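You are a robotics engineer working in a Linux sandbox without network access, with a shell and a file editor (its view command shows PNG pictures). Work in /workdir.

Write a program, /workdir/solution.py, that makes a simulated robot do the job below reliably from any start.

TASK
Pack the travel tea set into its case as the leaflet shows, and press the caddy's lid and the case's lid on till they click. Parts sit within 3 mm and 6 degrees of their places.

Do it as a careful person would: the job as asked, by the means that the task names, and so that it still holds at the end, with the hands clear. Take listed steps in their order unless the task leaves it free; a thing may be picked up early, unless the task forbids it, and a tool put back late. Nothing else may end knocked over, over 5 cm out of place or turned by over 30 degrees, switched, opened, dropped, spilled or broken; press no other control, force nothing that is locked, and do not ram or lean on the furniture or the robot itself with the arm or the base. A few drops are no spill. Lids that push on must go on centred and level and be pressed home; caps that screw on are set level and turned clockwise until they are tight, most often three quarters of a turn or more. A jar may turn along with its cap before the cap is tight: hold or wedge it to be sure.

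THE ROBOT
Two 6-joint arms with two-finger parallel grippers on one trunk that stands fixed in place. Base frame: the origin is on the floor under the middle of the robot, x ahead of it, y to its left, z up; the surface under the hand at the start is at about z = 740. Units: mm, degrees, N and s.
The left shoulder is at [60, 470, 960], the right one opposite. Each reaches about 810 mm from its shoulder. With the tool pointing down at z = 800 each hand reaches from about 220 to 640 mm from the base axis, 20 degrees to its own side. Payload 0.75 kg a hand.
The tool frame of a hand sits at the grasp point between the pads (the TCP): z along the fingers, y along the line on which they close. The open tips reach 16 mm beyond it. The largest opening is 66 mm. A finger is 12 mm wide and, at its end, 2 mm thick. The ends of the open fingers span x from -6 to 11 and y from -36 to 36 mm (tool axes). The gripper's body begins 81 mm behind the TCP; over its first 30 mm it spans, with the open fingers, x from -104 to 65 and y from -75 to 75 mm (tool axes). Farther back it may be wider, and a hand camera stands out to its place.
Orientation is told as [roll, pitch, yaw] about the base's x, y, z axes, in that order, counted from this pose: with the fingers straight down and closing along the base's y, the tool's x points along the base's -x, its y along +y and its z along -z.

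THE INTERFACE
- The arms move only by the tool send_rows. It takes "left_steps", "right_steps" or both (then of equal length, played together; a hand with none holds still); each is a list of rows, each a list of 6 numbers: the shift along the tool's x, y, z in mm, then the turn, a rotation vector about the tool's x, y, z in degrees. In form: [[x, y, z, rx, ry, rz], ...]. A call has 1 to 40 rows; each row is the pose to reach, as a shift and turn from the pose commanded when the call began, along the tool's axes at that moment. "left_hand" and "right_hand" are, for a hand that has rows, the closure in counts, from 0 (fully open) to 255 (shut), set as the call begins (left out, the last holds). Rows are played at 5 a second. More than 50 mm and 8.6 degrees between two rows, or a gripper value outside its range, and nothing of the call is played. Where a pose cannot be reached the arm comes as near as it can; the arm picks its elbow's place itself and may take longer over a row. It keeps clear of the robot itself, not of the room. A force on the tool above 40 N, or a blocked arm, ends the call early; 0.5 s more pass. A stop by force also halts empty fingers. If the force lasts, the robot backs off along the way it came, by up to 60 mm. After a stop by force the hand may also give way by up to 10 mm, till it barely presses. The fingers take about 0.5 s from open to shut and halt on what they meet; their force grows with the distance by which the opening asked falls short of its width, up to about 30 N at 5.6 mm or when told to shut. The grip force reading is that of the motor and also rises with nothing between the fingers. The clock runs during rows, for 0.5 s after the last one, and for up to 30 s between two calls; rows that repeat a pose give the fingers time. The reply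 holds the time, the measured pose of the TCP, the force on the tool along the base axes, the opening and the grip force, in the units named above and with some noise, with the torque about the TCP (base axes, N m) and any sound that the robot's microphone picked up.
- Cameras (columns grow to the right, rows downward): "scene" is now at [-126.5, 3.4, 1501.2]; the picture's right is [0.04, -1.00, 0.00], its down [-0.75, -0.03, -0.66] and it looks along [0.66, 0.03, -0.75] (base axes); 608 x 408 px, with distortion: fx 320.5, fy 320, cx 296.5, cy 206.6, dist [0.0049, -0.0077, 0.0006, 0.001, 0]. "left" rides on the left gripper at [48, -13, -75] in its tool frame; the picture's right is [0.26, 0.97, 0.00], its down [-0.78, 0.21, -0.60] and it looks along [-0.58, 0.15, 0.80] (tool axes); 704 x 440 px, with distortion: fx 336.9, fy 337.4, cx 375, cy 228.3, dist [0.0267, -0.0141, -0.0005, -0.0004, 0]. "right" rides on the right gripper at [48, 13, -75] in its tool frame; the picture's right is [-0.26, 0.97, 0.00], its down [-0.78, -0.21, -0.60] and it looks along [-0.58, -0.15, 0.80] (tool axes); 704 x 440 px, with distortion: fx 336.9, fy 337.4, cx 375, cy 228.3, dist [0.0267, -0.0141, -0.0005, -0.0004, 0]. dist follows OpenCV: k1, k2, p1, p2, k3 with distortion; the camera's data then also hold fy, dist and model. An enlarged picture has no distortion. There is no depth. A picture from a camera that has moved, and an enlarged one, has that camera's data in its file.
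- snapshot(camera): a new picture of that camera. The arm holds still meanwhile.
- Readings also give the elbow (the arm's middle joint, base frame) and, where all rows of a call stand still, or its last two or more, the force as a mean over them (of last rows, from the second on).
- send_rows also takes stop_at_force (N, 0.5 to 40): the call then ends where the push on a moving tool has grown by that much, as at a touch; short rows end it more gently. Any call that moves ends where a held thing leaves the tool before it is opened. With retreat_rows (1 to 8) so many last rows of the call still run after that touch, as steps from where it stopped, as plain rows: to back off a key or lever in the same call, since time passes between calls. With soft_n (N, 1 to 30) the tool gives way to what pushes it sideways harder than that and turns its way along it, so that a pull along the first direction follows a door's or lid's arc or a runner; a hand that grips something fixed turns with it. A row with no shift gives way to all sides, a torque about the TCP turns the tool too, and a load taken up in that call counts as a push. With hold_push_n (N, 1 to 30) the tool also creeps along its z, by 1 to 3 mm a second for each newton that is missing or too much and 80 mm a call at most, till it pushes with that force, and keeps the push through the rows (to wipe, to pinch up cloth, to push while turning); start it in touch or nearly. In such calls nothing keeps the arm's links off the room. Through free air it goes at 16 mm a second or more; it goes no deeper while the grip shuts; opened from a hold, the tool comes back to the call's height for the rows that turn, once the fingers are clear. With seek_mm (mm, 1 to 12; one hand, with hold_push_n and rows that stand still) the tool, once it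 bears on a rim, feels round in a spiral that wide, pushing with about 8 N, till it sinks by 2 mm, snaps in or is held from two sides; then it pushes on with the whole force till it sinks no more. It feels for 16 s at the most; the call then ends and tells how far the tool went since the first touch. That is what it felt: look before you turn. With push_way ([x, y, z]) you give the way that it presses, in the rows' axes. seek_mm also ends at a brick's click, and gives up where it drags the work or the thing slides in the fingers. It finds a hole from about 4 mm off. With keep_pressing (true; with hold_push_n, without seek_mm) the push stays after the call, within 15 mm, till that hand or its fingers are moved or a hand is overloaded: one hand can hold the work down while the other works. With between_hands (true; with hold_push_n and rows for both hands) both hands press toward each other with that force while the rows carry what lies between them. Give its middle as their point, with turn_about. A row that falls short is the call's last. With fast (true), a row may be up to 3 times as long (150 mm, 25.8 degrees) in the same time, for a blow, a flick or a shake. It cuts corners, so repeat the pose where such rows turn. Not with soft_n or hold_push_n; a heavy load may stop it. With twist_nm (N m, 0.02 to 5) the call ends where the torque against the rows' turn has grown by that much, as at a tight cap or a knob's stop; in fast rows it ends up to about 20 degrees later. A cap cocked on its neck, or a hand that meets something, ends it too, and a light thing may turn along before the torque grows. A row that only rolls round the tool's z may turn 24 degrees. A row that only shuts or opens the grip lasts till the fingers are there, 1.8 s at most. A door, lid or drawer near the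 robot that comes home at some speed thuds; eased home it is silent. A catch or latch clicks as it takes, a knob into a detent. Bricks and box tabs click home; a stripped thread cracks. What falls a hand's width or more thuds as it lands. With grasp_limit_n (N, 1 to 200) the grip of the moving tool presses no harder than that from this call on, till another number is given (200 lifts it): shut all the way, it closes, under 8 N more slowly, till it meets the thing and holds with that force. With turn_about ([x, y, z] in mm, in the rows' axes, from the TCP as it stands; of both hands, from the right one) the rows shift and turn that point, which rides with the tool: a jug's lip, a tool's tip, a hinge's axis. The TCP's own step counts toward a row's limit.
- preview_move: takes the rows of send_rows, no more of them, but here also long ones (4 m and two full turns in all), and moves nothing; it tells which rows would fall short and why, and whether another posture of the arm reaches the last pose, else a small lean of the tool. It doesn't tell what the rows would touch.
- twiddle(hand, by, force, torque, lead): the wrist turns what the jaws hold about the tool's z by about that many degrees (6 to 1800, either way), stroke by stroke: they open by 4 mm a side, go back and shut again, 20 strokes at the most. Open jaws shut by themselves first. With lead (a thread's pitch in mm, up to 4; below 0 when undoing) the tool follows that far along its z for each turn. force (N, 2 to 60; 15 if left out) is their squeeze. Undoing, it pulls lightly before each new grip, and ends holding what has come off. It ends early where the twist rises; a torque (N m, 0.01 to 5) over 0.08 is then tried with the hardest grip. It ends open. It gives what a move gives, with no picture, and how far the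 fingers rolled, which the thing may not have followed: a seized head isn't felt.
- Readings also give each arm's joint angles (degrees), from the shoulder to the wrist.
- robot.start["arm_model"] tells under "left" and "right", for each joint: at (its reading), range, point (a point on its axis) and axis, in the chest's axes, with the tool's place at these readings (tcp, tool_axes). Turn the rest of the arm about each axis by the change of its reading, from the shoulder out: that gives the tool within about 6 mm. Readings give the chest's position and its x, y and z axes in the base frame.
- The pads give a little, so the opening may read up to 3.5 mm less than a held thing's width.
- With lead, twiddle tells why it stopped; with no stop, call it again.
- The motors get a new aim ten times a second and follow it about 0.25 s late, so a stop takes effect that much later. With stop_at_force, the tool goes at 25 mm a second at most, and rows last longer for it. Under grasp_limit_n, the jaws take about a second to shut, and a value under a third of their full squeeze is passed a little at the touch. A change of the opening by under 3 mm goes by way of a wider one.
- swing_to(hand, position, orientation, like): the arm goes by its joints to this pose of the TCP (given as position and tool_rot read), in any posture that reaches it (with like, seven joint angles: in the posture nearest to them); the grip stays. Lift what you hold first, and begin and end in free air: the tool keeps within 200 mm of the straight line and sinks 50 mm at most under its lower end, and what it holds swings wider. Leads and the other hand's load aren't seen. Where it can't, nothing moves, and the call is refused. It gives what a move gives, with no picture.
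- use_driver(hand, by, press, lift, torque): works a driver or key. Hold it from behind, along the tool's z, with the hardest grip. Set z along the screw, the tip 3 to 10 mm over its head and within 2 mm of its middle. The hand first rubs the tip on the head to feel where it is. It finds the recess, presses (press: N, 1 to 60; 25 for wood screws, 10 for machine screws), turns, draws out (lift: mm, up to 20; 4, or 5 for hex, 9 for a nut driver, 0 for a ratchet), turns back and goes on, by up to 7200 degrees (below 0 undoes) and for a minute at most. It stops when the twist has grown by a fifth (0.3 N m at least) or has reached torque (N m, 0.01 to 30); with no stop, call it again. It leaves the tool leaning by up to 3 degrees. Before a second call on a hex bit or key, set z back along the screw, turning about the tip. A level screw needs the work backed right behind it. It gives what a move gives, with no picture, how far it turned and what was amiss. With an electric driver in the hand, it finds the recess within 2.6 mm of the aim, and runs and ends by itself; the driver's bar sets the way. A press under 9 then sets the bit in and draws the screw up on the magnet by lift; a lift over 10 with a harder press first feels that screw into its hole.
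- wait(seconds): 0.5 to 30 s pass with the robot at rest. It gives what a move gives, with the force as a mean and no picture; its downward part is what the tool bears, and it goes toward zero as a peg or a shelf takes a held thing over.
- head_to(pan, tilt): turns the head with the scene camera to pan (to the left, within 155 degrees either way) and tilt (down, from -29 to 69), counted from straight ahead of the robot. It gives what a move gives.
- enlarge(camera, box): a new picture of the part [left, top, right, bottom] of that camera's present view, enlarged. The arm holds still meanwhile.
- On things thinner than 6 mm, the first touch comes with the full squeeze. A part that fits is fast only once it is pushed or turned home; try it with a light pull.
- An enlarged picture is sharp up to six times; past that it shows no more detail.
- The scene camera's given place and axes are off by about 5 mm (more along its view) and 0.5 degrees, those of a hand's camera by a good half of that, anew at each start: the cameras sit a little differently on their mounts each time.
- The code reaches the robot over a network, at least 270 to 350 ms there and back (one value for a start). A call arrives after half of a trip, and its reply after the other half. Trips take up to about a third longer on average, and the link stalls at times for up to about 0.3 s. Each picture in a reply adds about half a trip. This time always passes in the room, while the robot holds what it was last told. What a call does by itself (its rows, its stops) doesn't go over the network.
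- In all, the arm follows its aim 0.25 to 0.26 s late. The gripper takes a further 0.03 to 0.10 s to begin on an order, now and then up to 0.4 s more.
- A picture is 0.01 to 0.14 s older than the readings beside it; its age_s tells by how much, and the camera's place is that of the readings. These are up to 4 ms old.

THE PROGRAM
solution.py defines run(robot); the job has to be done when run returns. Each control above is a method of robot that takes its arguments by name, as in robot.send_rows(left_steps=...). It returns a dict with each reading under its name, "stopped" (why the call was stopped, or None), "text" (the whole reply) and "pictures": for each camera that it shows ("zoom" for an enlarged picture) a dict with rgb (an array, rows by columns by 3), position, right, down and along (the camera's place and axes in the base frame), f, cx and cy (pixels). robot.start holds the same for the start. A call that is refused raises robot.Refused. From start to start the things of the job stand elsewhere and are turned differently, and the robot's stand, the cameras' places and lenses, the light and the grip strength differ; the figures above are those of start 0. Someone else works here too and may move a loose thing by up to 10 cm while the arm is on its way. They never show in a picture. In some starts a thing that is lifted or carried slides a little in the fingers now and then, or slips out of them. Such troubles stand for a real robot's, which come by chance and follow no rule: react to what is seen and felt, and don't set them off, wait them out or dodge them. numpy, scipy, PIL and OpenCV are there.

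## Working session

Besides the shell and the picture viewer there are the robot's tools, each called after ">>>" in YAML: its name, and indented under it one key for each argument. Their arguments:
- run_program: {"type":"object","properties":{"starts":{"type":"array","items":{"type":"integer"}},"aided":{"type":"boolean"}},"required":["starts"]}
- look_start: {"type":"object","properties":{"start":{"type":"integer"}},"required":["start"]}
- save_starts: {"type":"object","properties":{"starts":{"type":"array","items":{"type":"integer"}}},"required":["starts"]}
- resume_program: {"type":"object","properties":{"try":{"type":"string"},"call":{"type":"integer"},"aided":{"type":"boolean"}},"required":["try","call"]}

Start 0 reads:
time: 0.0
left_position: [335.1, 115.2, 994.4]
left_tool_rot: [0.7, 0.5, 0.0]
left_wrist_force: [-0.8, -0.1, 0.0]
left_ft_torque: [-0.02, -0.08, 0.02]
left_gripper_width: 66.0
left_gripper_force: 0.0
left_joint angles: [52.2, 18.9, 0.0, 76.9, 0.0, 85.1, 52.2]
left_elbow: [154.0, 346.7, 1224.9]
right_position: [410.5, -230.4, 994.0]
right_tool_rot: [-0.4, 0.4, 0.1]
right_wrist_force: [0.0, -0.5, -0.5]
right_ft_torque: [0.03, 0.0, -0.03]
right_gripper_width: 66.0
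right_gripper_force: 0.0
right_joint angles: [34.4, 13.8, 0.0, 84.5, -0.1, 82.3, 34.3]
right_elbow: [166.9, -397.1, 1233.3]
chest position: [0.0, 0.1, 959.9]
chest axes: [[1.0, 0.0, 0.0], [0.0, 1.0, 0.0], [0.0, 0.0, 1.0]]
head pan, tilt: [2.4, 48.7]
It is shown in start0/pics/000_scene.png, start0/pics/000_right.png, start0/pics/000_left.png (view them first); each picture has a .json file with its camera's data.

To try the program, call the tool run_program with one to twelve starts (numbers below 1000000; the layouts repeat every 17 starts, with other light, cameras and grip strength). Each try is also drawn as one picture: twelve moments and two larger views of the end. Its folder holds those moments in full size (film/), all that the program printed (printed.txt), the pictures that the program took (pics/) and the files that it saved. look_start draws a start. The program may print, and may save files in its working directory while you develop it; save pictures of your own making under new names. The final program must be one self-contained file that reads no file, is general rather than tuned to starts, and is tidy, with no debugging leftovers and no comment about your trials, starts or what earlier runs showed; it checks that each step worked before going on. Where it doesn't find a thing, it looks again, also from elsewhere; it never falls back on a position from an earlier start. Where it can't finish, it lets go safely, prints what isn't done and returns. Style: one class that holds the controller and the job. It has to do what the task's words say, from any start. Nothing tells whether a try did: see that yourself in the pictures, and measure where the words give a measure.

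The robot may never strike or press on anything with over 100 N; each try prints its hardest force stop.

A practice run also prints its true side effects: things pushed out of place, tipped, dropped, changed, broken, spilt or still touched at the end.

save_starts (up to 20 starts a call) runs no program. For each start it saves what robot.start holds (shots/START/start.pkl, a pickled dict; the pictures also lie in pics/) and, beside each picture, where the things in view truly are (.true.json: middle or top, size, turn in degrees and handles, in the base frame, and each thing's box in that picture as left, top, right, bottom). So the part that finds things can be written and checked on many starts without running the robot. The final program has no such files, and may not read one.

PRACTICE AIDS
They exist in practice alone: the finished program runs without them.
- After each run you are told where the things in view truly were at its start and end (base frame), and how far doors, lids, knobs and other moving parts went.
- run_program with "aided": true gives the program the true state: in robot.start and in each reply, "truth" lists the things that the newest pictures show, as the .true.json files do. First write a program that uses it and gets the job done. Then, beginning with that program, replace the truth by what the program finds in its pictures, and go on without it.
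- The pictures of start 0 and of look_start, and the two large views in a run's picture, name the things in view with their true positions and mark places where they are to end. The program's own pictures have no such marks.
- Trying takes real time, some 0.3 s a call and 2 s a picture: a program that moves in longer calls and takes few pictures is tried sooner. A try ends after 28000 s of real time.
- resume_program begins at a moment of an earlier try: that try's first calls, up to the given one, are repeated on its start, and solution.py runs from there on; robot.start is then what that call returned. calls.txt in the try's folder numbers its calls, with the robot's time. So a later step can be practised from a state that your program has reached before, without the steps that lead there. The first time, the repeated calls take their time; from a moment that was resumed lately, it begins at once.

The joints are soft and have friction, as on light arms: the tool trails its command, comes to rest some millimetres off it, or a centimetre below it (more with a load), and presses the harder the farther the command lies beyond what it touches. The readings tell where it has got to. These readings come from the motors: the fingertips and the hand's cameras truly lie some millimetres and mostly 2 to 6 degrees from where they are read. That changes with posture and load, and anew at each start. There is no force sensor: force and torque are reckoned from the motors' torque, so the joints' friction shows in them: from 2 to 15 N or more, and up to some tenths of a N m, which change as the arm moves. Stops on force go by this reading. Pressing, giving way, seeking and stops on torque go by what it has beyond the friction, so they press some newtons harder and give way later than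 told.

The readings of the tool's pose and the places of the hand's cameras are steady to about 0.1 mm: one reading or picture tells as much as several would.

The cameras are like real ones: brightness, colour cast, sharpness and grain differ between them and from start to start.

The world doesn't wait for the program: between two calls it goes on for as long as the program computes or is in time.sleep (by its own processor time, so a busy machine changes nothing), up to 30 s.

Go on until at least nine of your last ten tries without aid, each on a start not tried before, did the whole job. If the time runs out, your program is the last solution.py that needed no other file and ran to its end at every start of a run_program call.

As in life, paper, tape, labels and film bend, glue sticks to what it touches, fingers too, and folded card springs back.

```bash
cd /workdir; ls -laR . | head -50; for f in start0/pics/*.json; do echo $f; cat $f; echo; done; nproc; free -g; python3 -c "import cv2, scipy, numpy; print(cv2.__version__, scipy.__version__, numpy.__version__)"
```

```text
.:
total 16
drwxr-xr-x  4 agent agent 4096 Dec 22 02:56 .
drwxr-xr-x 22 root  root  4096 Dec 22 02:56 ..
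drwxr-xr-x  2 agent agent 4096 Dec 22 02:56 pics
drwxr-xr-x  3 agent agent 4096 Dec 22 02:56 start0

./pics:
total 8
drwxr-xr-x 2 agent agent 4096 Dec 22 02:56 .
drwxr-xr-x 4 agent agent 4096 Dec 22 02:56 ..

./start0:
total 12
drwxr-xr-x 3 agent agent 4096 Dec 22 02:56 .
drwxr-xr-x 4 agent agent 4096 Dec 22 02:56 ..
drwxr-xr-x 2 agent agent 4096 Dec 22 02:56 pics

./start0/pics:
total 1088
drwxr-xr-x 2 agent agent   4096 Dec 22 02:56 .
drwxr-xr-x 3 agent agent   4096 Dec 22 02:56 ..
-rw-r--r-- 1 agent agent    276 Jan  1  1970 000_left.json
-rw-r--r-- 1 agent agent 381778 Jan  1  1970 000_left.png
-rw-r--r-- 1 agent agent    278 Jan  1  1970 000_right.json
-rw-r--r-- 1 agent agent 364069 Jan  1  1970 000_right.png
-rw-r--r-- 1 agent agent    270 Jan  1  1970 000_scene.json
-rw-r--r-- 1 agent agent 342666 Jan  1  1970 000_scene.png
start0/pics/000_left.json
{"position": [288.0, 102.1, 1069.7], "right": [-0.2553, 0.9668, 0.0149], "down": [0.7812, 0.1972, 0.5924], "along": [0.5697, 0.1629, -0.8055], "f": 336.9, "cx": 375.0, "cy": 228.3, "fy": 337.4, "dist": [0.0267, -0.0141, -0.0005, -0.0004, 0], "model": "radial", "age_s": 0.019}
start0/pics/000_right.json
{"position": [362.3, -217.0, 1068.6], "right": [0.2553, 0.9668, -0.0072], "down": [0.7801, -0.2014, 0.5924], "along": [0.5713, -0.1568, -0.8056], "f": 336.9, "cx": 375.0, "cy": 228.3, "fy": 337.4, "dist": [0.0267, -0.0141, -0.0005, -0.0004, 0], "model": "radial", "age_s": 0.02}
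start0/pics/000_scene.json
{"position": [-126.5, 3.4, 1501.2], "right": [0.0422, -0.9991, 0.0], "down": [-0.7506, -0.0317, -0.66], "along": [0.6594, 0.0278, -0.7513], "f": 320.5, "cx": 296.5, "cy": 206.6, "fy": 320.0, "dist": [0.0049, -0.0077, 0.0006, 0.001, 0], "model": "radial", "age_s": 0.021}
2
               total        used        free      shared  buff/cache   available
Mem:               3           0           3           0           0           3
Swap:              0           0           0
4.12.0 1.16.1 2.3.5
```

View /workdir/start0/pics/000_scene.png

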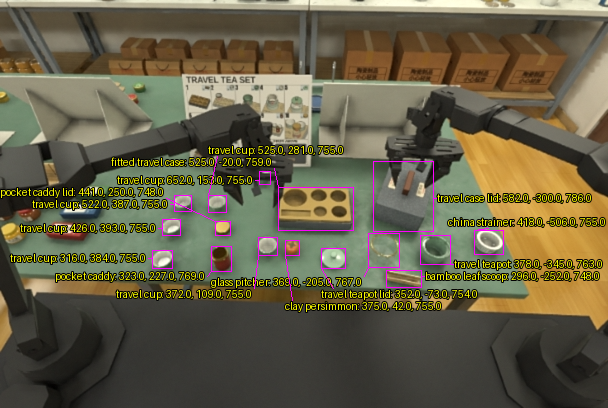

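View /workdir/start0/pics/000_right.png

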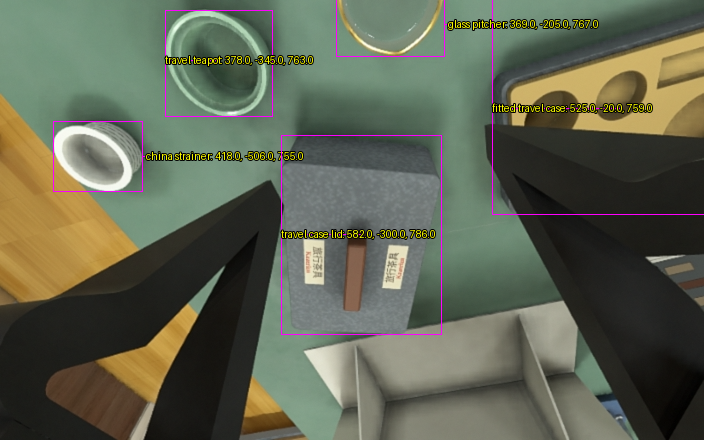

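View /workdir/start0/pics/000_left.png

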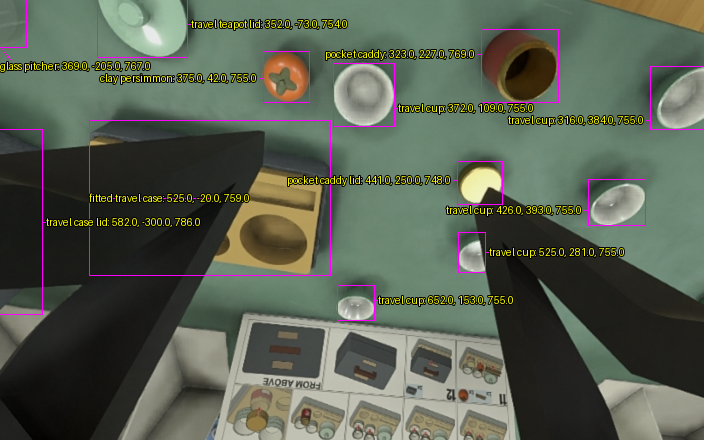

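>>> save_starts:
  starts: [0,1,2,3,4,5,6,7,8,9,10,11,12,13,14,15,16]

```text
shots/0: start.pkl, pics/000_scene.true.json, pics/000_right.true.json, pics/000_left.true.json
shots/1: start.pkl, pics/000_scene.true.json, pics/000_right.true.json, pics/000_left.true.json
shots/2: start.pkl, pics/000_scene.true.json, pics/000_right.true.json, pics/000_left.true.json
shots/3: start.pkl, pics/000_scene.true.json, pics/000_right.true.json, pics/000_left.true.json
shots/4: start.pkl, pics/000_scene.true.json, pics/000_right.true.json, pics/000_left.true.json
shots/5: start.pkl, pics/000_scene.true.json, pics/000_right.true.json, pics/000_left.true.json
shots/6: start.pkl, pics/000_scene.true.json, pics/000_right.true.json, pics/000_left.true.json
shots/7: start.pkl, pics/000_scene.true.json, pics/000_right.true.json, pics/000_left.true.json
shots/8: start.pkl, pics/000_scene.true.json, pics/000_right.true.json, pics/000_left.true.json
shots/9: start.pkl, pics/000_scene.true.json, pics/000_right.true.json, pics/000_left.true.json
shots/10: start.pkl, pics/000_scene.true.json, pics/000_right.true.json, pics/000_left.true.json
shots/11: start.pkl, pics/000_scene.true.json, pics/000_right.true.json, pics/000_left.true.json
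shots/12: start.pkl, pics/000_scene.true.json, pics/000_right.true.json, pics/000_left.true.json
shots/13: start.pkl, pics/000_scene.true.json, pics/000_right.true.json, pics/000_left.true.json
shots/14: start.pkl, pics/000_scene.true.json, pics/000_right.true.json, pics/000_left.true.json
shots/15: start.pkl, pics/000_scene.true.json, pics/000_right.true.json, pics/000_left.true.json
shots/16: start.pkl, pics/000_scene.true.json, pics/000_right.true.json, pics/000_left.true.json
```

```bash
cd /workdir; ls -R shots | head -40; cat shots/0/pics/*scene.true.json
```

```text
shots:
0
1
10
11
12
13
14
15
16
2
3
4
5
6
7
8
9

shots/0:
pics
start.pkl

shots/0/pics:
000_left.json
000_left.png
000_left.true.json
000_right.json
000_right.png
000_right.true.json
000_scene.json
000_scene.png
000_scene.true.json

shots/1:
pics
start.pkl

shots/1/pics:
000_left.json
{"time_s": 0.0, "things": [{"name": "fitted travel case", "centre": [525.0, -20.0, 759.0], "size": [220.0, 140.0, 38.0], "yaw": -90.0, "tilt": 0, "foot_top_z": [740.0, 778.0], "box": [278, 187, 353, 230]}, {"name": "glass pitcher", "centre": [369.0, -205.0, 767.0], "size": [72.0, 72.0, 55.0], "yaw": -94.0, "tilt": 0, "foot_top_z": [740.0, 795.0], "box": [368, 233, 399, 267]}, {"name": "travel teapot", "centre": [378.0, -345.0, 763.0], "size": [74.0, 74.0, 46.0], "yaw": -100.0, "tilt": 0, "foot_top_z": [740.0, 786.0], "box": [420, 235, 450, 264]}, {"name": "china strainer", "centre": [418.0, -506.0, 755.0], "size": [65.0, 65.0, 30.0], "yaw": -179.0, "tilt": 0, "foot_top_z": [740.0, 770.0], "box": [474, 230, 503, 254]}, {"name": "travel teapot lid", "centre": [352.0, -73.0, 754.0], "size": [65.0, 65.0, 28.0], "yaw": -162.0, "tilt": 0, "foot_top_z": [740.0, 768.0], "box": [321, 248, 345, 268]}, {"name": "travel cup", "centre":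 [652.0, 153.0, 755.0], "size": [52.0, 52.0, 30.0], "yaw": 75.0, "tilt": 0, "foot_top_z": [740.0, 770.0], "box": [259, 171, 270, 184]}, {"name": "travel cup", "centre": [426.0, 393.0, 755.0], "size": [52.0, 52.0, 30.0], "yaw": -159.0, "tilt": 0, "foot_top_z": [740.0, 770.0], "box": [162, 219, 180, 235]}, {"name": "travel cup", "centre": [525.0, 281.0, 755.0], "size": [52.0, 52.0, 30.0], "yaw": -41.0, "tilt": 0, "foot_top_z": [740.0, 770.0], "box": [208, 195, 226, 212]}, {"name": "travel cup", "centre": [372.0, 109.0, 755.0], "size": [52.0, 52.0, 30.0], "yaw": -96.0, "tilt": 0, "foot_top_z": [740.0, 770.0], "box": [258, 237, 277, 255]}, {"name": "travel cup", "centre": [316.0, 384.0, 755.0], "size": [52.0, 52.0, 30.0], "yaw": -176.0, "tilt": 0, "foot_top_z": [740.0, 770.0], "box": [152, 250, 172, 268]}, {"name": "travel cup", "centre": [522.0, 387.0, 755.0], "size": [52.0, 52.0, 30.0], "yaw": 65.0, "tilt": 0, "foot_top_z": [740.0, 770.0], "box": [174, 195, 191, 211]}, {"name": "pocket caddy", "centre": [323.0, 227.0, 769.0], "size": [44.0, 44.0, 58.0], "yaw": -166.0, "tilt": 0, "foot_top_z": [740.0, 798.0], "box": [211, 246, 231, 271]}, {"name": "clay persimmon", "centre": [375.0, 42.0, 755.0], "size": [38.0, 38.0, 30.0], "yaw": 166.0, "tilt": 0, "foot_top_z": [740.0, 770.0], "box": [285, 240, 299, 255]}, {"name": "bamboo leaf scoop", "centre": [296.0, -252.0, 748.0], "size": [86.0, 22.0, 17.0], "yaw": -100.0, "tilt": 0, "foot_top_z": [740.0, 757.0], "box": [386, 270, 421, 287]}, {"name": "pocket caddy lid", "centre": [441.0, 250.0, 748.0], "size": [46.0, 46.0, 16.0], "yaw": -180.0, "tilt": 0, "foot_top_z": [740.0, 756.0], "box": [215, 221, 230, 235]}, {"name": "travel case lid", "centre": [582.0, -300.0, 786.0], "size": [220.0, 140.0, 92.0], "yaw": 158.0, "tilt": 0, "foot_top_z":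 [740.0, 832.0], "box": [373, 161, 433, 231]}]}
```

```bash
cd /workdir; cat > mont.py <<'E'
import sys, cv2, numpy as np
def mont(files, cols, out, scale=1):
    ims=[cv2.imread(f) for f in files]
    h=max(i.shape[0] for i in ims); w=max(i.shape[1] for i in ims)
    rows=(len(ims)+cols-1)//cols
    M=np.zeros((rows*h,cols*w,3),np.uint8)
    for k,i in enumerate(ims):
        M[(k//cols)*h:(k//cols)*h+i.shape[0],(k%cols)*w:(k%cols)*w+i.shape[1]]=i
    if scale!=1: M=cv2.resize(M,None,fx=scale,fy=scale,interpolation=cv2.INTER_AREA if scale<1 else cv2.INTER_CUBIC)
    cv2.imwrite(out,M)
if __name__=='__main__':
    mont(sys.argv[4:],int(sys.argv[2]),sys.argv[1],float(sys.argv[3]))
E
mkdir -p v; python3 mont.py v/a.png 3 1 shots/{0..8}/pics/000_scene.png; python3 mont.py v/b.png 3 1 shots/{9..16}/pics/000_scene.png
python3 - <<'E'
import pickle,json
d=pickle.load(open('shots/0/start.pkl','rb'))
for k,v in d.items():
    if k=='pictures':
        for c,p in v.items(): print(c,{a:(b if a!='rgb' else b.shape) for a,b in p.items()})
    else: print(k,':',v)
E
```

```text
stopped : None
text : time: 0.0
left_position: [335.1, 115.2, 994.4]
left_tool_rot: [0.7, 0.5, 0.0]
left_wrist_force: [-0.8, -0.1, 0.0]
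left_ft_torque: [-0.02, -0.08, 0.02]
left_gripper_width: 66.0
left_gripper_force: 0.0
left_joint angles: [52.2, 18.9, 0.0, 76.9, 0.0, 85.1, 52.2]
left_elbow: [154.0, 346.7, 1224.9]
right_position: [410.5, -230.4, 994.0]
right_tool_rot: [-0.4, 0.4, 0.1]
right_wrist_force: [0.0, -0.5, -0.5]
right_ft_torque: [0.03, 0.0, -0.03]
right_gripper_width: 66.0
right_gripper_force: 0.0
right_joint angles: [34.4, 13.8, 0.0, 84.5, -0.1, 82.3, 34.3]
right_elbow: [166.9, -397.1, 1233.3]
chest position: [0.0, 0.1, 959.9]
chest axes: [[1.0, 0.0, 0.0], [0.0, 1.0, 0.0], [0.0, 0.0, 1.0]]
head pan, tilt: [2.4, 48.7]
time : 0.0
left_position : [335.1, 115.2, 994.4]
left_tool_rot : [0.7, 0.5, 0.0]
left_wrist_force : [-0.8, -0.1, 0.0]
left_ft_torque : [-0.02, -0.08, 0.02]
left_gripper_width : 66.0
left_gripper_force : 0.0
left_joint angles : [52.2, 18.9, 0.0, 76.9, 0.0, 85.1, 52.2]
left_elbow : [154.0, 346.7, 1224.9]
right_position : [410.5, -230.4, 994.0]
right_tool_rot : [-0.4, 0.4, 0.1]
right_wrist_force : [0.0, -0.5, -0.5]
right_ft_torque : [0.03, 0.0, -0.03]
right_gripper_width : 66.0
right_gripper_force : 0.0
right_joint angles : [34.4, 13.8, 0.0, 84.5, -0.1, 82.3, 34.3]
right_elbow : [166.9, -397.1, 1233.3]
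chest position : [0.0, 0.1, 959.9]
chest axes : [[1.0, 0.0, 0.0], [0.0, 1.0, 0.0], [0.0, 0.0, 1.0]]
head pan, tilt : [2.4, 48.7]
scene {'position': array([-126.5,    3.4, 1501.2]), 'right': array([ 0.0422, -0.9991,  0.    ]), 'down': array([-0.7506, -0.0317, -0.66  ]), 'along': array([ 0.6594,  0.0278, -0.7513]), 'f': 320.5, 'cx': 296.5, 'cy': 206.6, 'fy': 320.0, 'dist': array([ 0.0049, -0.0077,  0.0006,  0.001 ,  0.    ]), 'model': 'radial', 'age_s': 0.021, 'rgb': (408, 608, 3)}
right {'position': array([ 362.3, -217. , 1068.6]), 'right': array([ 0.2553,  0.9668, -0.0072]), 'down': array([ 0.7801, -0.2014,  0.5924]), 'along': array([ 0.5713, -0.1568, -0.8056]), 'f': 336.9, 'cx': 375.0, 'cy': 228.3, 'fy': 337.4, 'dist': array([ 0.0267, -0.0141, -0.0005, -0.0004,  0.    ]), 'model': 'radial', 'age_s': 0.02, 'rgb': (440, 704, 3)}
left {'position': array([ 288. ,  102.1, 1069.7]), 'right': array([-0.2553,  0.9668,  0.0149]), 'down': array([0.7812, 0.1972, 0.5924]), 'along': array([ 0.5697,  0.1629, -0.8055]), 'f': 336.9, 'cx': 375.0, 'cy': 228.3, 'fy': 337.4, 'dist': array([ 0.0267, -0.0141, -0.0005, -0.0004,  0.    ]), 'model': 'radial', 'age_s': 0.019, 'rgb': (440, 704, 3)}
arm_model : {'left': {'at': [52.23, 18.89, 0.0, 76.92, -0.01, 85.06, 52.17], 'range': [[-175.0, 175.0], [-104.0, 70.0], [0.0, 0.0], [2.0, 178.0], [-175.0, 175.0], [-105.0, 126.0], [-175.0, 175.0]], 'point': [[60.0, 470.0, -48.0], [60.0, 470.0, 0.0], [60.0, 470.0, 0.0], [154.0, 348.7, 264.6], [275.9, 191.4, 244.3], [336.8, 112.7, 234.1], [335.8, 114.0, 129.4]], 'axis': [[0.0, 0.0, -1.0], [0.7905, 0.6124, 0.0], [0.0, 0.0, 0.0], [0.7905, 0.6124, 0.0], [-0.6093, 0.7864, 0.1014], [0.7905, 0.6124, 0.0001], [0.0093, -0.0122, 0.9999]], 'slides': [False, False, False, False, False, False, False], 'tcp': [335.0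, 115.2, 34.4], 'tool_axes': [[-1.0, 0.0003, 0.0085], [0.0004, 0.9999, 0.0122], [-0.0085, 0.0122, -0.9999]]}, 'right': {'at': [34.38, 13.84, 0.0, 84.45, -0.06, 82.26, 34.28], 'range': [[-175.0, 175.0], [-104.0, 70.0], [0.0, 0.0], [2.0, 178.0], [-175.0, 175.0], [-105.0, 126.0], [-175.0, 175.0]], 'point': [[60.0, -470.0, -48.1], [60.0, -470.0, 0.0], [60.0, -470.0, 0.0], [167.0, -396.8, 277.0], [330.3, -285.1, 248.2], [412.0, -229.2, 233.7], [411.2, -229.9, 129.0]], 'axis': [[0.0, 0.0, 1.0], [-0.5646, 0.8254, 0.0], [0.0, 0.0, 0.0], [-0.5646, 0.8254, 0.0], [0.8167, 0.5587, -0.1443], [-0.5647, 0.8253, -0.001], [-0.0075, -0.0063, -1.0]], 'slides': [False, False, False, False, False, False, False], 'tcp': [410.6, -230.5, 34.0], 'tool_axes': [[-1.0, -0.001, 0.0067], [-0.0011, 1.0, -0.0063], [-0.0067, -0.0063, -1.0]]}}
```

View /workdir/v/a.png

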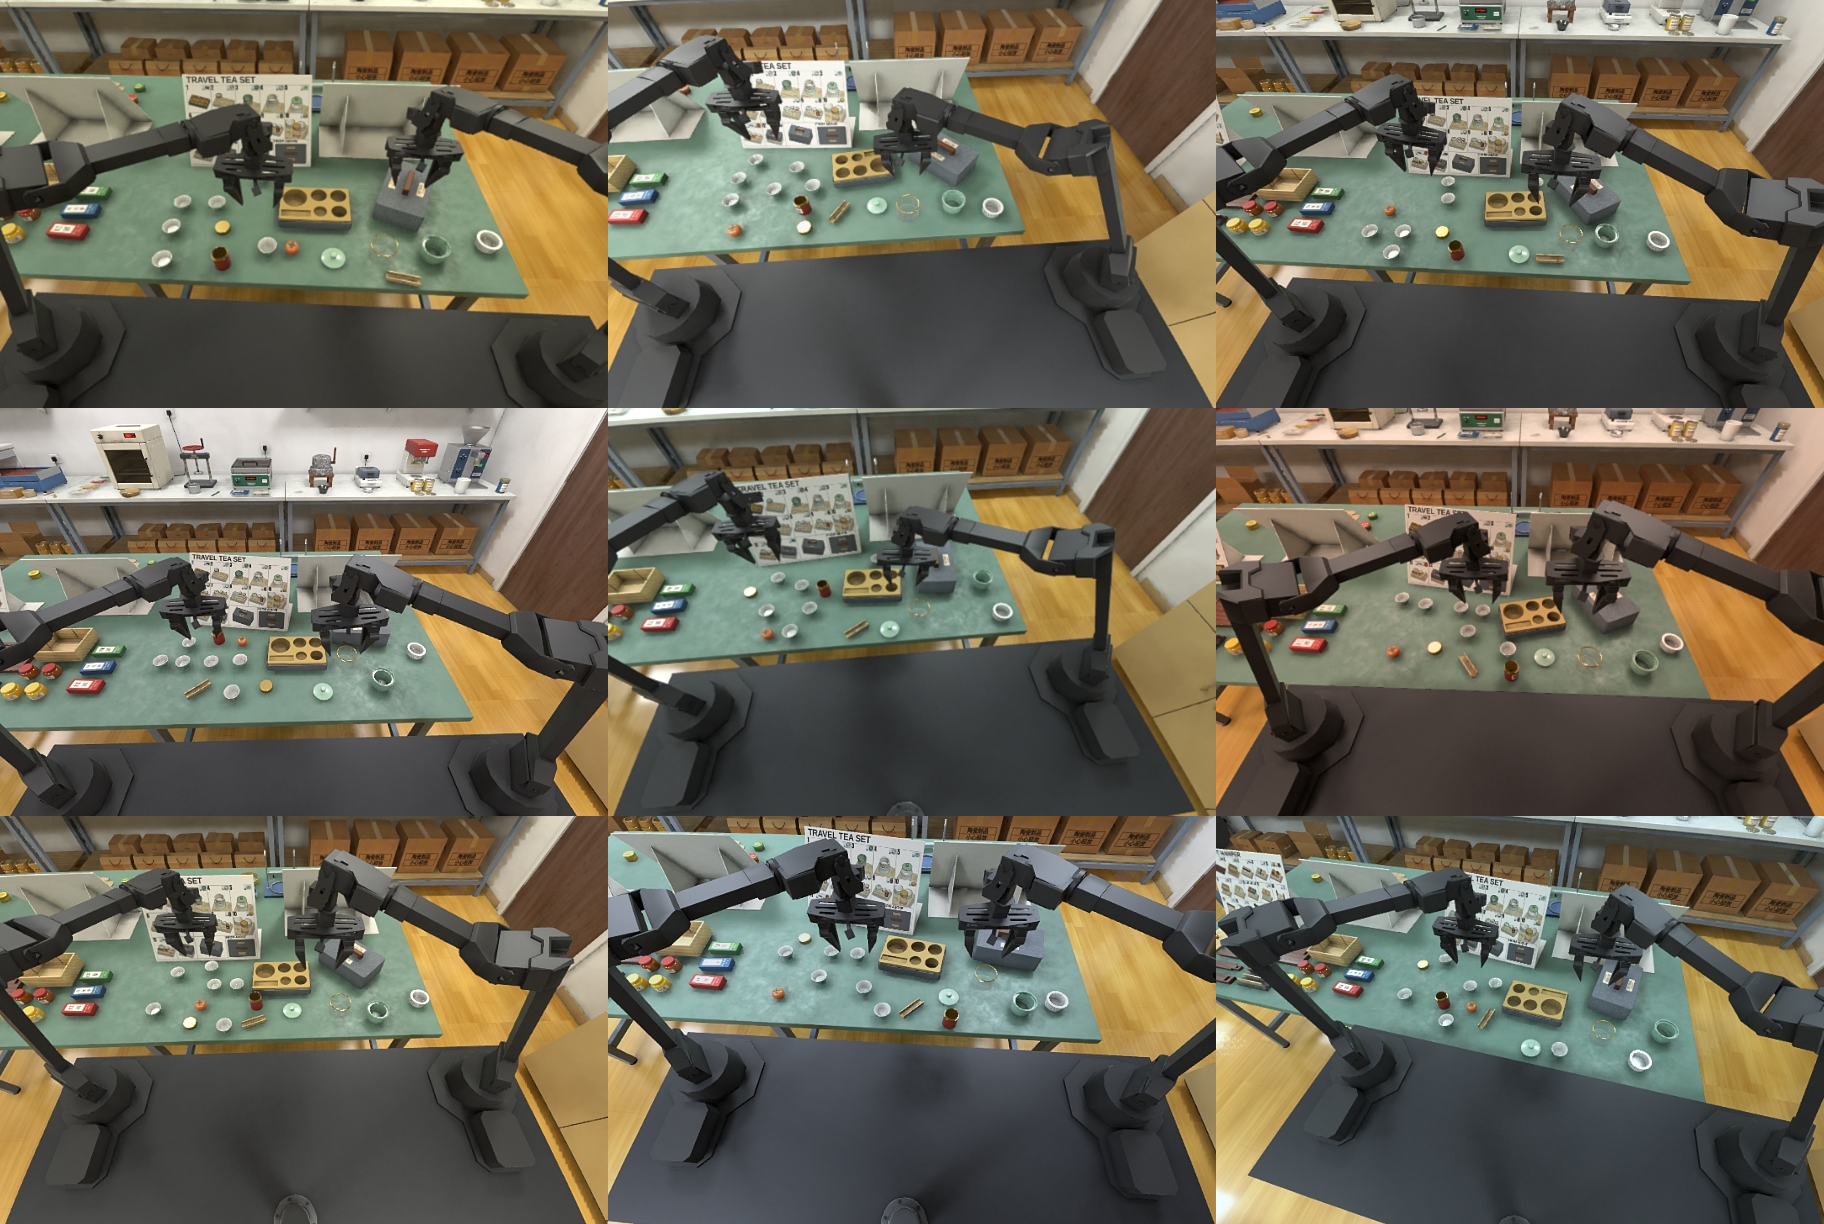

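View /workdir/v/b.png

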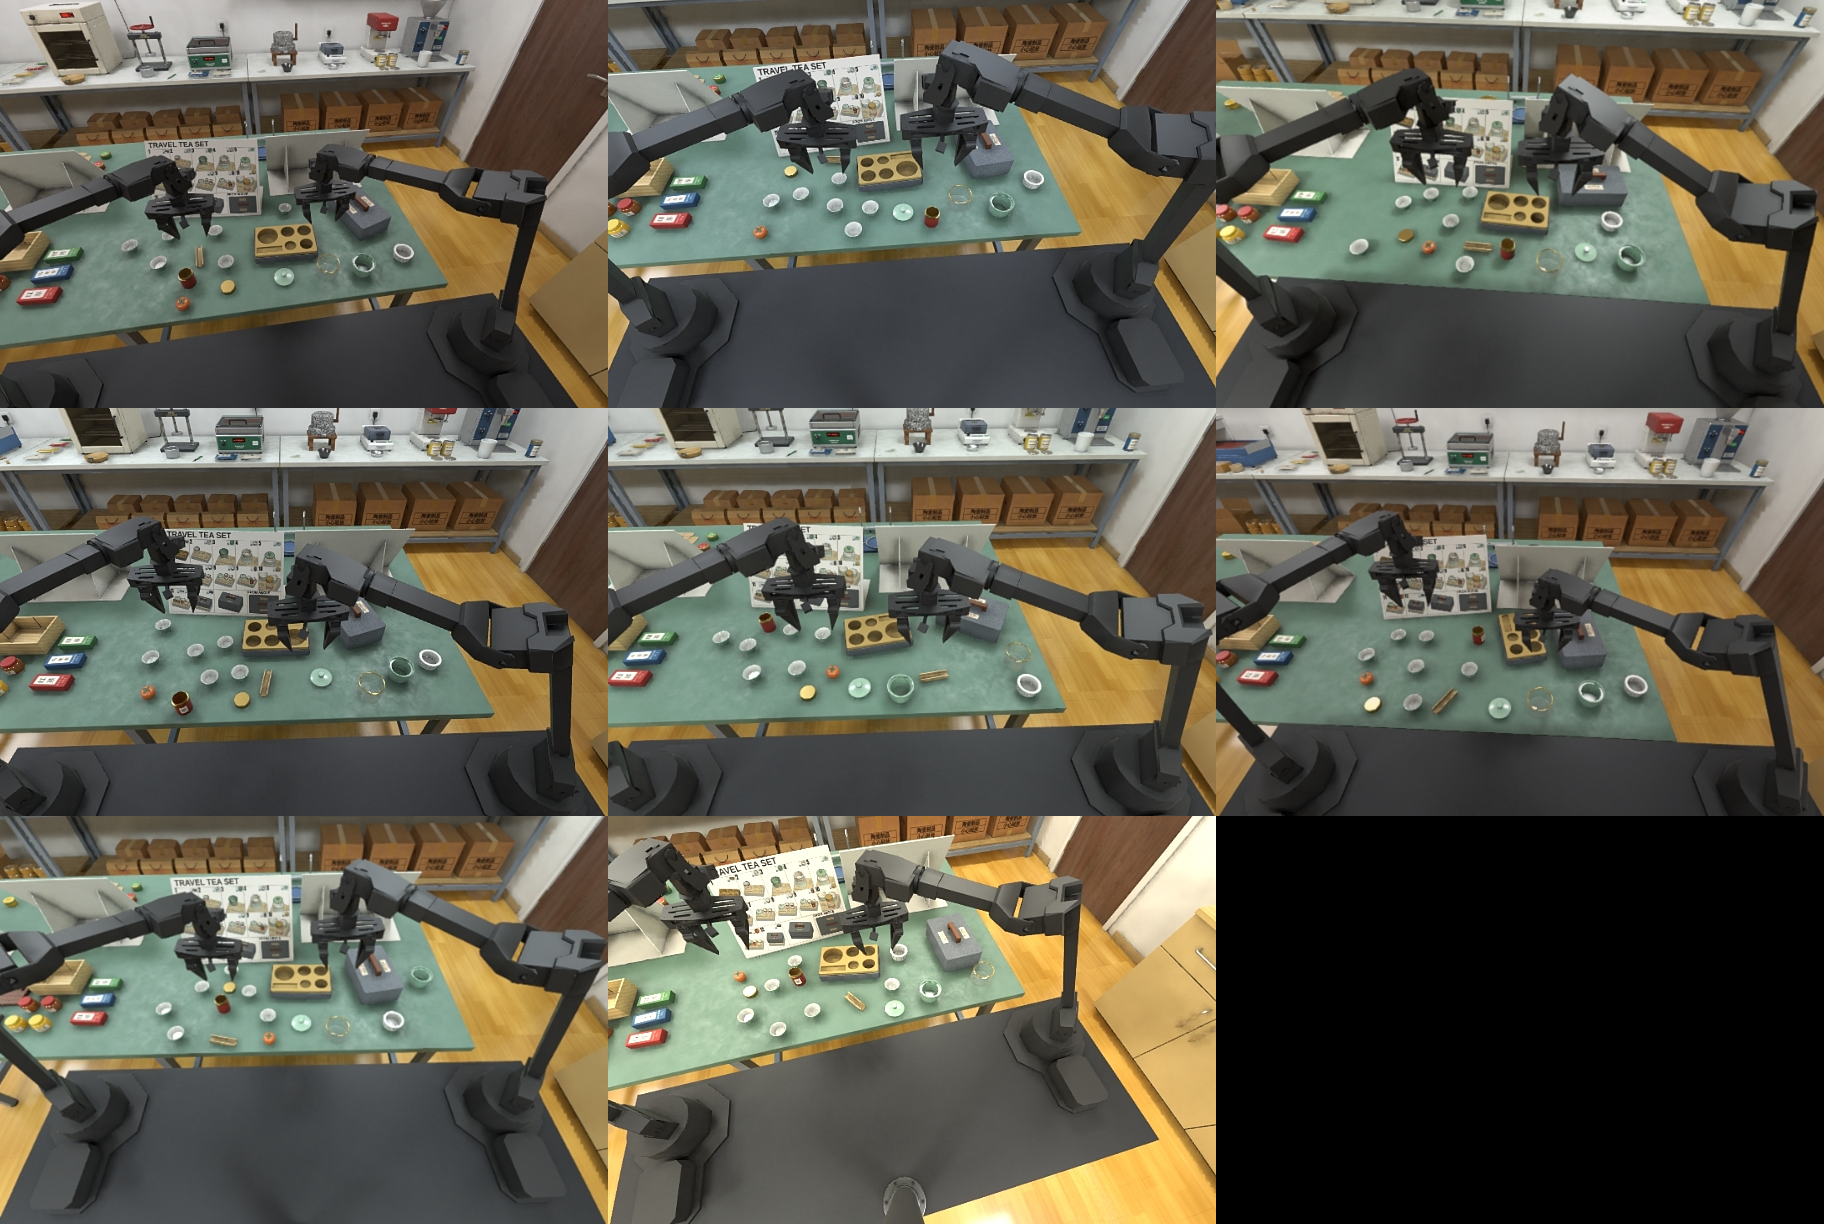

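```bash
cd /workdir; python3 - <<'E'
import pickle,json,numpy as np
from collections import defaultdict
for s in range(17):
    d=pickle.load(open(f'shots/{s}/start.pkl','rb'))
    T={}
    for c in ['scene','left','right']:
        for t in json.load(open(f'shots/{s}/pics/000_{c}.true.json'))['things']:
            T[(t['name'],tuple(t['centre']))]=t
    p=d['pictures']['scene']
    print(s,len(T),d['left_position'],d['right_position'],d['chest position'],d['head pan, tilt'],p['position'],p['f'],p['rgb'].shape, d['pictures']['left']['f'])
    sh={'fitted travel case':'CASE','glass pitcher':'pit','travel teapot':'pot','china strainer':'str','travel teapot lid':'plid','travel cup':'c','pocket caddy':'cad','clay persimmon':'per','bamboo leaf scoop':'sco','pocket caddy lid':'clid','travel case lid':'LID'}
    print('   ',' '.join(f"{sh.get(t['name'],t['name'])}({t['centre'][0]:.0f},{t['centre'][1]:.0f}"+(f",y{t['yaw']:.0f},z{t['foot_top_z'][0]:.0f})" if sh.get(t['name']) in('CASE','LID','sco') else ')') for t in sorted(T.values(),key=lambda t:t['name'])))
E
cat > solution.py <<'E'
import numpy as np, cv2
from scipy.spatial.transform import Rotation as Rot
def run(robot):
    rows=[[0,40*(i+1),-10*(i+1),0,0,0] for i in range(8)]
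    rows2=[[0,-30*(i+1),-10*(i+1),0,0,0] for i in range(8)]
    r=robot.send_rows(left_steps=rows,right_steps=rows2)
    print(r['text'], list(r['pictures']))
    r=robot.snapshot(camera='scene')
    print(r['text'])
    for box in ([180,70,320,170],[180,70,282,138],[230,70,332,138],[180,110,282,178],[230,110,332,178],[265,175,367,243],[360,225,462,293],[200,210,302,278],[420,210,522,278]):
        r=robot.enlarge(camera='scene',box=box)
        p=r['pictures']['zoom']
        print({k:(v if k!='rgb' else v.shape) for k,v in p.items()})
    print(r['text'])
E
```

```text
0 16 [335.1, 115.2, 994.4] [410.5, -230.4, 994.0] [0.0, 0.1, 959.9] [2.4, 48.7] [-126.5    3.4 1501.2] 320.5 (408, 608, 3) 336.9
    sco(296,-252,y-100,z740) str(418,-506) per(375,42) CASE(525,-20,y-90,z740) pit(369,-205) cad(323,227) clid(441,250) LID(582,-300,y158,z740) c(652,153) c(426,393) c(525,281) c(372,109) c(316,384) c(522,387) pot(378,-345) plid(352,-73)
1 16 [426.2, 311.0, 1039.9] [351.1, -40.9, 960.1] [0.0, 0.1, 960.2] [-4.1, 54.8] [-132.9   -5.4 1492.9] 272.8 (408, 608, 3) 336.9
    sco(377,170,y-35,z740) str(351,-326) per(328,487) CASE(564,94,y97,z740) pit(362,-51) cad(398,285) clid(325,276) LID(582,-196,y45,z740) c(482,263) c(570,329) c(619,483) c(437,522) c(474,392) c(531,522) pot(377,-201) plid(396,48)
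2 16 [378.6, 253.1, 1057.3] [282.0, -68.8, 1070.4] [-0.0, -0.1, 959.9] [3.4, 49.0] [-126.9    4.7 1500.8] 270.4 (408, 608, 3) 336.9
    sco(320,-96,y-89,z740) str(398,-447) per(485,475) CASE(517,24,y-85,z740) pit(390,-161) cad(323,199) clid(403,266) LID(589,-232,y31,z740) c(384,502) c(389,391) c(308,402) c(647,-55) c(544,272) c(633,291) pot(404,-280) plid(333,2)
3 16 [375.8, 236.8, 1026.5] [264.9, -117.5, 1080.2] [-0.0, -0.0, 960.1] [-0.9, 41.2] [-1.2010e+02 -1.3000e+00  1.5122e+03] 260.3 (408, 608, 3) 336.9
    sco(386,313,y-50,z740) str(529,-476) per(598,193) CASE(531,-22,y-91,z740) pit(494,-202) cad(615,287) clid(393,85) LID(649,-278,y-95,z740) c(490,289) c(587,396) c(495,186) c(362,194) c(498,473) c(493,392) pot(397,-309) plid(369,-106)
4 16 [406.9, 323.2, 1022.4] [348.6, -60.2, 959.7] [0.0, -0.1, 959.9] [-5.5, 56.0] [-134.    -7.1 1491. ] 255.8 (408, 608, 3) 336.9
    sco(324,116,y123,z740) str(341,-394) per(330,413) CASE(511,56,y-93,z740) pit(365,-103) cad(502,237) clid(525,519) LID(574,-189,y176,z740) c(645,35) c(576,419) c(417,280) c(327,334) c(528,322) c(419,429) pot(492,-362) plid(315,4)
5 16 [338.6, 104.5, 1020.6] [260.5, -127.8, 1081.6] [0.0, -0.0, 960.1] [1.9, 49.2] [-127.     2.7 1500.5] 269.4 (408, 608, 3) 336.9
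    sco(301,153,y37,z740) str(401,-506) per(337,401) CASE(500,-47,y-77,z740) pit(319,-221) cad(275,15) clid(360,272) LID(569,-310,y-155,z740) c(516,128) c(530,209) c(541,344) c(421,168) c(354,30) c(568,439) pot(318,-390) plid(340,-89)
6 16 [428.8, 260.6, 988.5] [281.3, -71.2, 1076.8] [0.1, -0.1, 959.9] [-1.9, 57.7] [-136.    -2.3 1489.2] 255.1 (408, 608, 3) 336.9
    sco(335,126,y-70,z740) str(409,-466) per(408,319) CASE(525,30,y-90,z740) pit(377,-174) cad(408,120) clid(336,345) LID(597,-243,y44,z740) c(492,195) c(587,302) c(559,427) c(315,222) c(388,475) c(493,279) pot(349,-301) plid(380,-8)
7 16 [322.0, 148.3, 1033.6] [318.9, -153.7, 1037.4] [0.0, -0.0, 960.3] [3.5, 60.1] [-138.8    4.2 1486.3] 279.2 (408, 608, 3) 336.9
    sco(344,9,y-46,z740) str(391,-447) per(372,445) CASE(554,16,y-100,z740) pit(465,-224) cad(300,-110) clid(628,421) LID(616,-318,y-102,z740) c(321,99) c(550,209) c(556,303) c(544,464) c(405,167) c(441,322) pot(369,-338) plid(396,-109)
8 16 [334.4, 252.0, 1031.7] [346.7, -71.8, 1034.0] [-0.0, -0.0, 960.1] [14.3, 55.7] [-135.9   18.  1491.8] 257.9 (408, 608, 3) 336.9
    sco(353,237,y168,z740) str(303,-277) per(385,303) CASE(459,83,y87,z740) pit(372,-157) cad(378,409) clid(551,574) LID(585,-195,y-12,z740) c(591,487) c(375,560) c(508,248) c(281,-30) c(472,338) c(300,365) pot(430,-357) plid(275,62)
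9 16 [375.3, 185.4, 991.9] [382.9, -168.2, 987.4] [-0.1, 0.1, 960.1] [-8.7, 42.4] [-122.1  -13.  1510.3] 267.8 (408, 608, 3) 336.9
    sco(489,231,y9,z740) str(393,-465) per(314,259) CASE(500,-68,y-92,z740) pit(365,-192) cad(392,253) clid(354,130) LID(605,-370,y20,z740) c(439,137) c(587,182) c(588,345) c(672,-87) c(558,472) c(468,357) pot(358,-308) plid(367,-48)
10 16 [322.2, 147.2, 1032.6] [273.0, -99.1, 1080.6] [-0.0, 0.1, 960.2] [-4.9, 54.1] [-132.2   -6.4 1493.9] 283.2 (408, 608, 3) 336.9
    sco(634,202,y-96,z740) str(471,-478) per(338,404) CASE(556,7,y94,z740) pit(403,-211) cad(341,-115) clid(587,353) LID(621,-335,y7,z740) c(523,176) c(317,123) c(394,72) c(411,183) c(467,297) c(447,388) pot(368,-336) plid(381,-30)
11 16 [307.4, 176.5, 1077.6] [285.0, -54.4, 1087.1] [-0.3, 0.1, 960.0] [3.4, 49.5] [-127.3    4.7 1500.1] 292.2 (408, 608, 3) 336.9
    sco(352,134,y-93,z740) str(474,-285) per(336,279) CASE(492,25,y-94,z740) pit(295,-78) cad(339,42) clid(377,365) LID(619,-228,y-87,z740) c(562,190) c(500,406) c(432,230) c(281,159) c(316,482) c(545,322) pot(336,-315) plid(359,-194)
12 16 [410.5, 258.0, 1036.8] [286.9, -41.5, 1037.7] [-0.1, 0.1, 959.8] [-1.6, 43.7] [-122.1   -2.4 1508.4] 298.4 (408, 608, 3) 336.9
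    sco(386,65,y-8,z740) str(446,-442) per(359,400) CASE(559,38,y90,z740) pit(345,-233) cad(314,290) clid(330,131) LID(631,-224,y-161,z740) c(398,231) c(620,428) c(501,292) c(412,143) c(478,426) c(532,203) pot(405,-336) plid(399,-99)
13 16 [315.1, 162.6, 1059.4] [282.7, -65.0, 1045.7] [-0.1, 0.0, 960.0] [-2.7, 44.4] [-122.8   -4.  1507.3] 300.2 (408, 608, 3) 336.9
    sco(383,-110,y-81,z740) str(334,-376) per(404,193) CASE(558,63,y100,z740) pit(431,-369) cad(606,441) clid(338,256) LID(619,-267,y-118,z740) c(550,244) c(402,429) c(546,575) c(573,354) c(414,299) c(510,476) pot(331,-9) plid(352,110)
14 16 [402.1, 276.6, 1056.1] [350.2, -48.5, 960.0] [0.0, -0.1, 959.9] [2.9, 42.9] [-121.6    4.3 1509.6] 279.8 (408, 608, 3) 336.9
    sco(304,229,y-32,z740) str(376,-343) per(366,493) CASE(567,12,y-167,z740) pit(299,-49) cad(555,163) clid(282,439) LID(558,-183,y-173,z740) c(286,317) c(409,172) c(544,348) c(412,346) c(546,450) c(452,526) pot(336,-200) plid(291,66)
15 16 [367.4, 200.0, 984.6] [337.1, -108.9, 1044.4] [0.1, 0.0, 960.1] [-1.1, 55.8] [-133.8   -1.5 1491.6] 268.6 (408, 608, 3) 336.9
    sco(308,231,y-102,z740) str(364,-322) per(310,83) CASE(552,-25,y-92,z740) pit(327,-133) cad(442,245) clid(532,236) LID(564,-285,y9,z740) c(392,89) c(608,235) c(525,331) c(500,160) c(330,380) c(428,442) pot(550,-461) plid(373,-22)
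16 16 [386.3, 261.6, 1061.6] [345.1, -77.0, 1013.7] [0.0, 0.0, 960.0] [-14.3, 61.2] [-142.1  -16.6 1485.1] 255.8 (408, 608, 3) 336.9
    sco(380,27,y34,z740) str(554,-174) per(590,415) CASE(553,15,y-100,z740) pit(367,-435) cad(523,207) clid(513,378) LID(541,-382,y-177,z740) c(324,278) c(602,212) c(367,167) c(406,-113) c(402,379) c(509,295) pot(342,-232) plid(319,-101)
```

>>> run_program:
  starts: [0]
  aided: true

```text
start 0: the program ran to its end; ended at 7 s after 11 calls; force stops 0; side effects: none; picture: runs/002_start0/film.png
truly, at the start (base frame, mm): fitted travel case middle [525.0, -20.0, 759.0], turned -90.0 degrees; glass pitcher middle [369.0, -205.0, 767.0], turned -94.0 degrees; travel teapot middle [378.0, -345.0, 763.0], turned -100.0 degrees; china strainer middle [418.0, -506.0, 755.0], turned -179.0 degrees; travel teapot lid middle [352.0, -73.0, 754.0], turned -162.0 degrees; travel cup middle [652.0, 153.0, 755.0], turned 75.0 degrees; travel cup middle [426.0, 393.0, 755.0], turned -159.0 degrees; travel cup middle [525.0, 281.0, 755.0], turned -41.0 degrees; travel cup middle [372.0, 109.0, 755.0], turned -96.0 degrees; travel cup middle [316.0, 384.0, 755.0], turned -176.0 degrees; travel cup middle [522.0, 387.0, 755.0], turned 65.0 degrees; pocket caddy middle [323.0, 227.0, 769.0], turned -166.0 degrees; clay persimmon middle [375.0, 42.0, 755.0], turned 166.0 degrees; bamboo leaf scoop middle [296.0, -252.0, 748.0], turned -100.0 degrees; pocket caddy lid middle [441.0, 250.0, 748.0], turned -180.0 degrees; travel case lid middle [582.0, -300.0, 786.0], turned 158.0 degrees
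truly, at the end (base frame, mm): fitted travel case middle [525.0, -20.0, 759.0], turned -90.0 degrees; glass pitcher middle [369.0, -205.0, 767.0], turned -94.0 degrees; travel teapot middle [378.0, -345.0, 763.0], turned -100.0 degrees; china strainer middle [418.0, -506.0, 755.0], turned -179.0 degrees; travel teapot lid middle [352.0, -73.0, 754.0], turned -162.0 degrees; travel cup middle [652.0, 153.0, 755.0], turned 75.0 degrees; travel cup middle [426.0, 393.0, 755.0], turned -159.0 degrees; travel cup middle [525.0, 281.0, 755.0], turned -41.0 degrees; travel cup middle [372.0, 109.0, 755.0], turned -96.0 degrees; travel cup middle [316.0, 384.0, 755.0], turned -176.0 degrees; travel cup middle [522.0, 387.0, 755.0], turned 65.0 degrees; pocket caddy middle [323.0, 227.0, 769.0], turned -166.0 degrees; clay persimmon middle [375.0, 42.0, 755.0], turned 166.0 degrees; bamboo leaf scoop middle [296.0, -252.0, 748.0], turned -100.0 degrees; pocket caddy lid middle [441.0, 250.0, 748.0], turned -180.0 degrees; travel case lid middle [582.0, -300.0, 786.0], turned 158.0 degrees
.0]
chest position: [0.0, 0.1, 959.9]
chest axes: [[1.0, 0.0, 0.0], [0.0, 1.0, 0.0], [0.0, 0.0, 1.0]]
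head pan, tilt: [2.4, 48.7] []
taken
{'position': array([-126.5,    3.4, 1501.2]), 'right': array([ 0.0422, -0.9991,  0.    ]), 'down': array([-0.7506, -0.0317, -0.66  ]), 'along': array([ 0.6594,  0.0278, -0.7513]), 'f': 1308.7, 'cx': 494.1, 'cy': 559.2, 'age_s': 0.029, 'rgb': (410, 608, 3)}
{'position': array([-126.5,    3.4, 1501.2]), 'right': array([ 0.0422, -0.9991,  0.    ]), 'down': array([-0.7506, -0.0317, -0.66  ]), 'along': array([ 0.6594,  0.0278, -0.7513]), 'f': 1908.2, 'cx': 694.4, 'cy': 816.9, 'age_s': 0.028, 'rgb': (410, 608, 3)}
{'position': array([-126.5,    3.4, 1501.2]), 'right': array([ 0.0422, -0.9991,  0.    ]), 'down': array([-0.7506, -0.0317, -0.66  ]), 'along': array([ 0.6594,  0.0278, -0.7513]), 'f': 1908.2, 'cx': 396.5, 'cy': 816.6, 'age_s': 0.023, 'rgb': (410, 608, 3)}
{'position': array([-126.5,    3.4, 1501.2]), 'right': array([ 0.0422, -0.9991,  0.    ]), 'down': array([-0.7506, -0.0317, -0.66  ]), 'along': array([ 0.6594,  0.0278, -0.7513]), 'f': 1909.7, 'cx': 694.5, 'cy': 578.5, 'age_s': 0.041, 'rgb': (410, 608, 3)}
{'position': array([-126.5,    3.4, 1501.2]), 'right': array([ 0.0422, -0.9991,  0.    ]), 'down': array([-0.7506, -0.0317, -0.66  ]), 'along': array([ 0.6594,  0.0278, -0.7513]), 'f': 1909.7, 'cx': 396.4, 'cy': 578.3, 'age_s': 0.03, 'rgb': (410, 608, 3)}
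{'position': array([-126.5,    3.4, 1501.2]), 'right': array([ 0.0422, -0.9991,  0.    ]), 'down': array([-0.7506, -0.0317, -0.66  ]), 'along': array([ 0.6594,  0.0278, -0.7513]), 'f': 1911.2, 'cx': 188.0, 'cy': 190.1, 'age_s': 0.028, 'rgb': (410, 608, 3)}
{'position': array([-126.5,    3.4, 1501.2]), 'right': array([ 0.0422, -0.9991,  0.    ]), 'down': array([-0.7506, -0.0317, -0.66  ]), 'along': array([ 0.6594,  0.0278, -0.7513]), 'f': 1915.8, 'cx': -379.1, 'cy': -108.4, 'age_s': 0.043, 'rgb': (410, 608, 3)}
{'position': array([-126.5,    3.4, 1501.2]), 'right': array([ 0.0422, -0.9991,  0.    ]), 'down': array([-0.7506, -0.0317, -0.66  ]), 'along': array([ 0.6594,  0.0278, -0.7513]), 'f': 1909.7, 'cx': 574.9, 'cy': -18.4, 'age_s': 0.042, 'rgb': (410, 608, 3)}
{'position': array([-126.5,    3.4, 1501.2]), 'right': array([ 0.0422, -0.9991,  0.    ]), 'down': array([-0.7506, -0.0317, -0.66  ]), 'along': array([ 0.6594,  0.0278, -0.7513]), 'f': 1917.4, 'cx': -737.5, 'cy': -18.6, 'age_s': 0.027, 'rgb': (410, 608, 3)}
5.98 times; it has an f, cx and cy of its own
```

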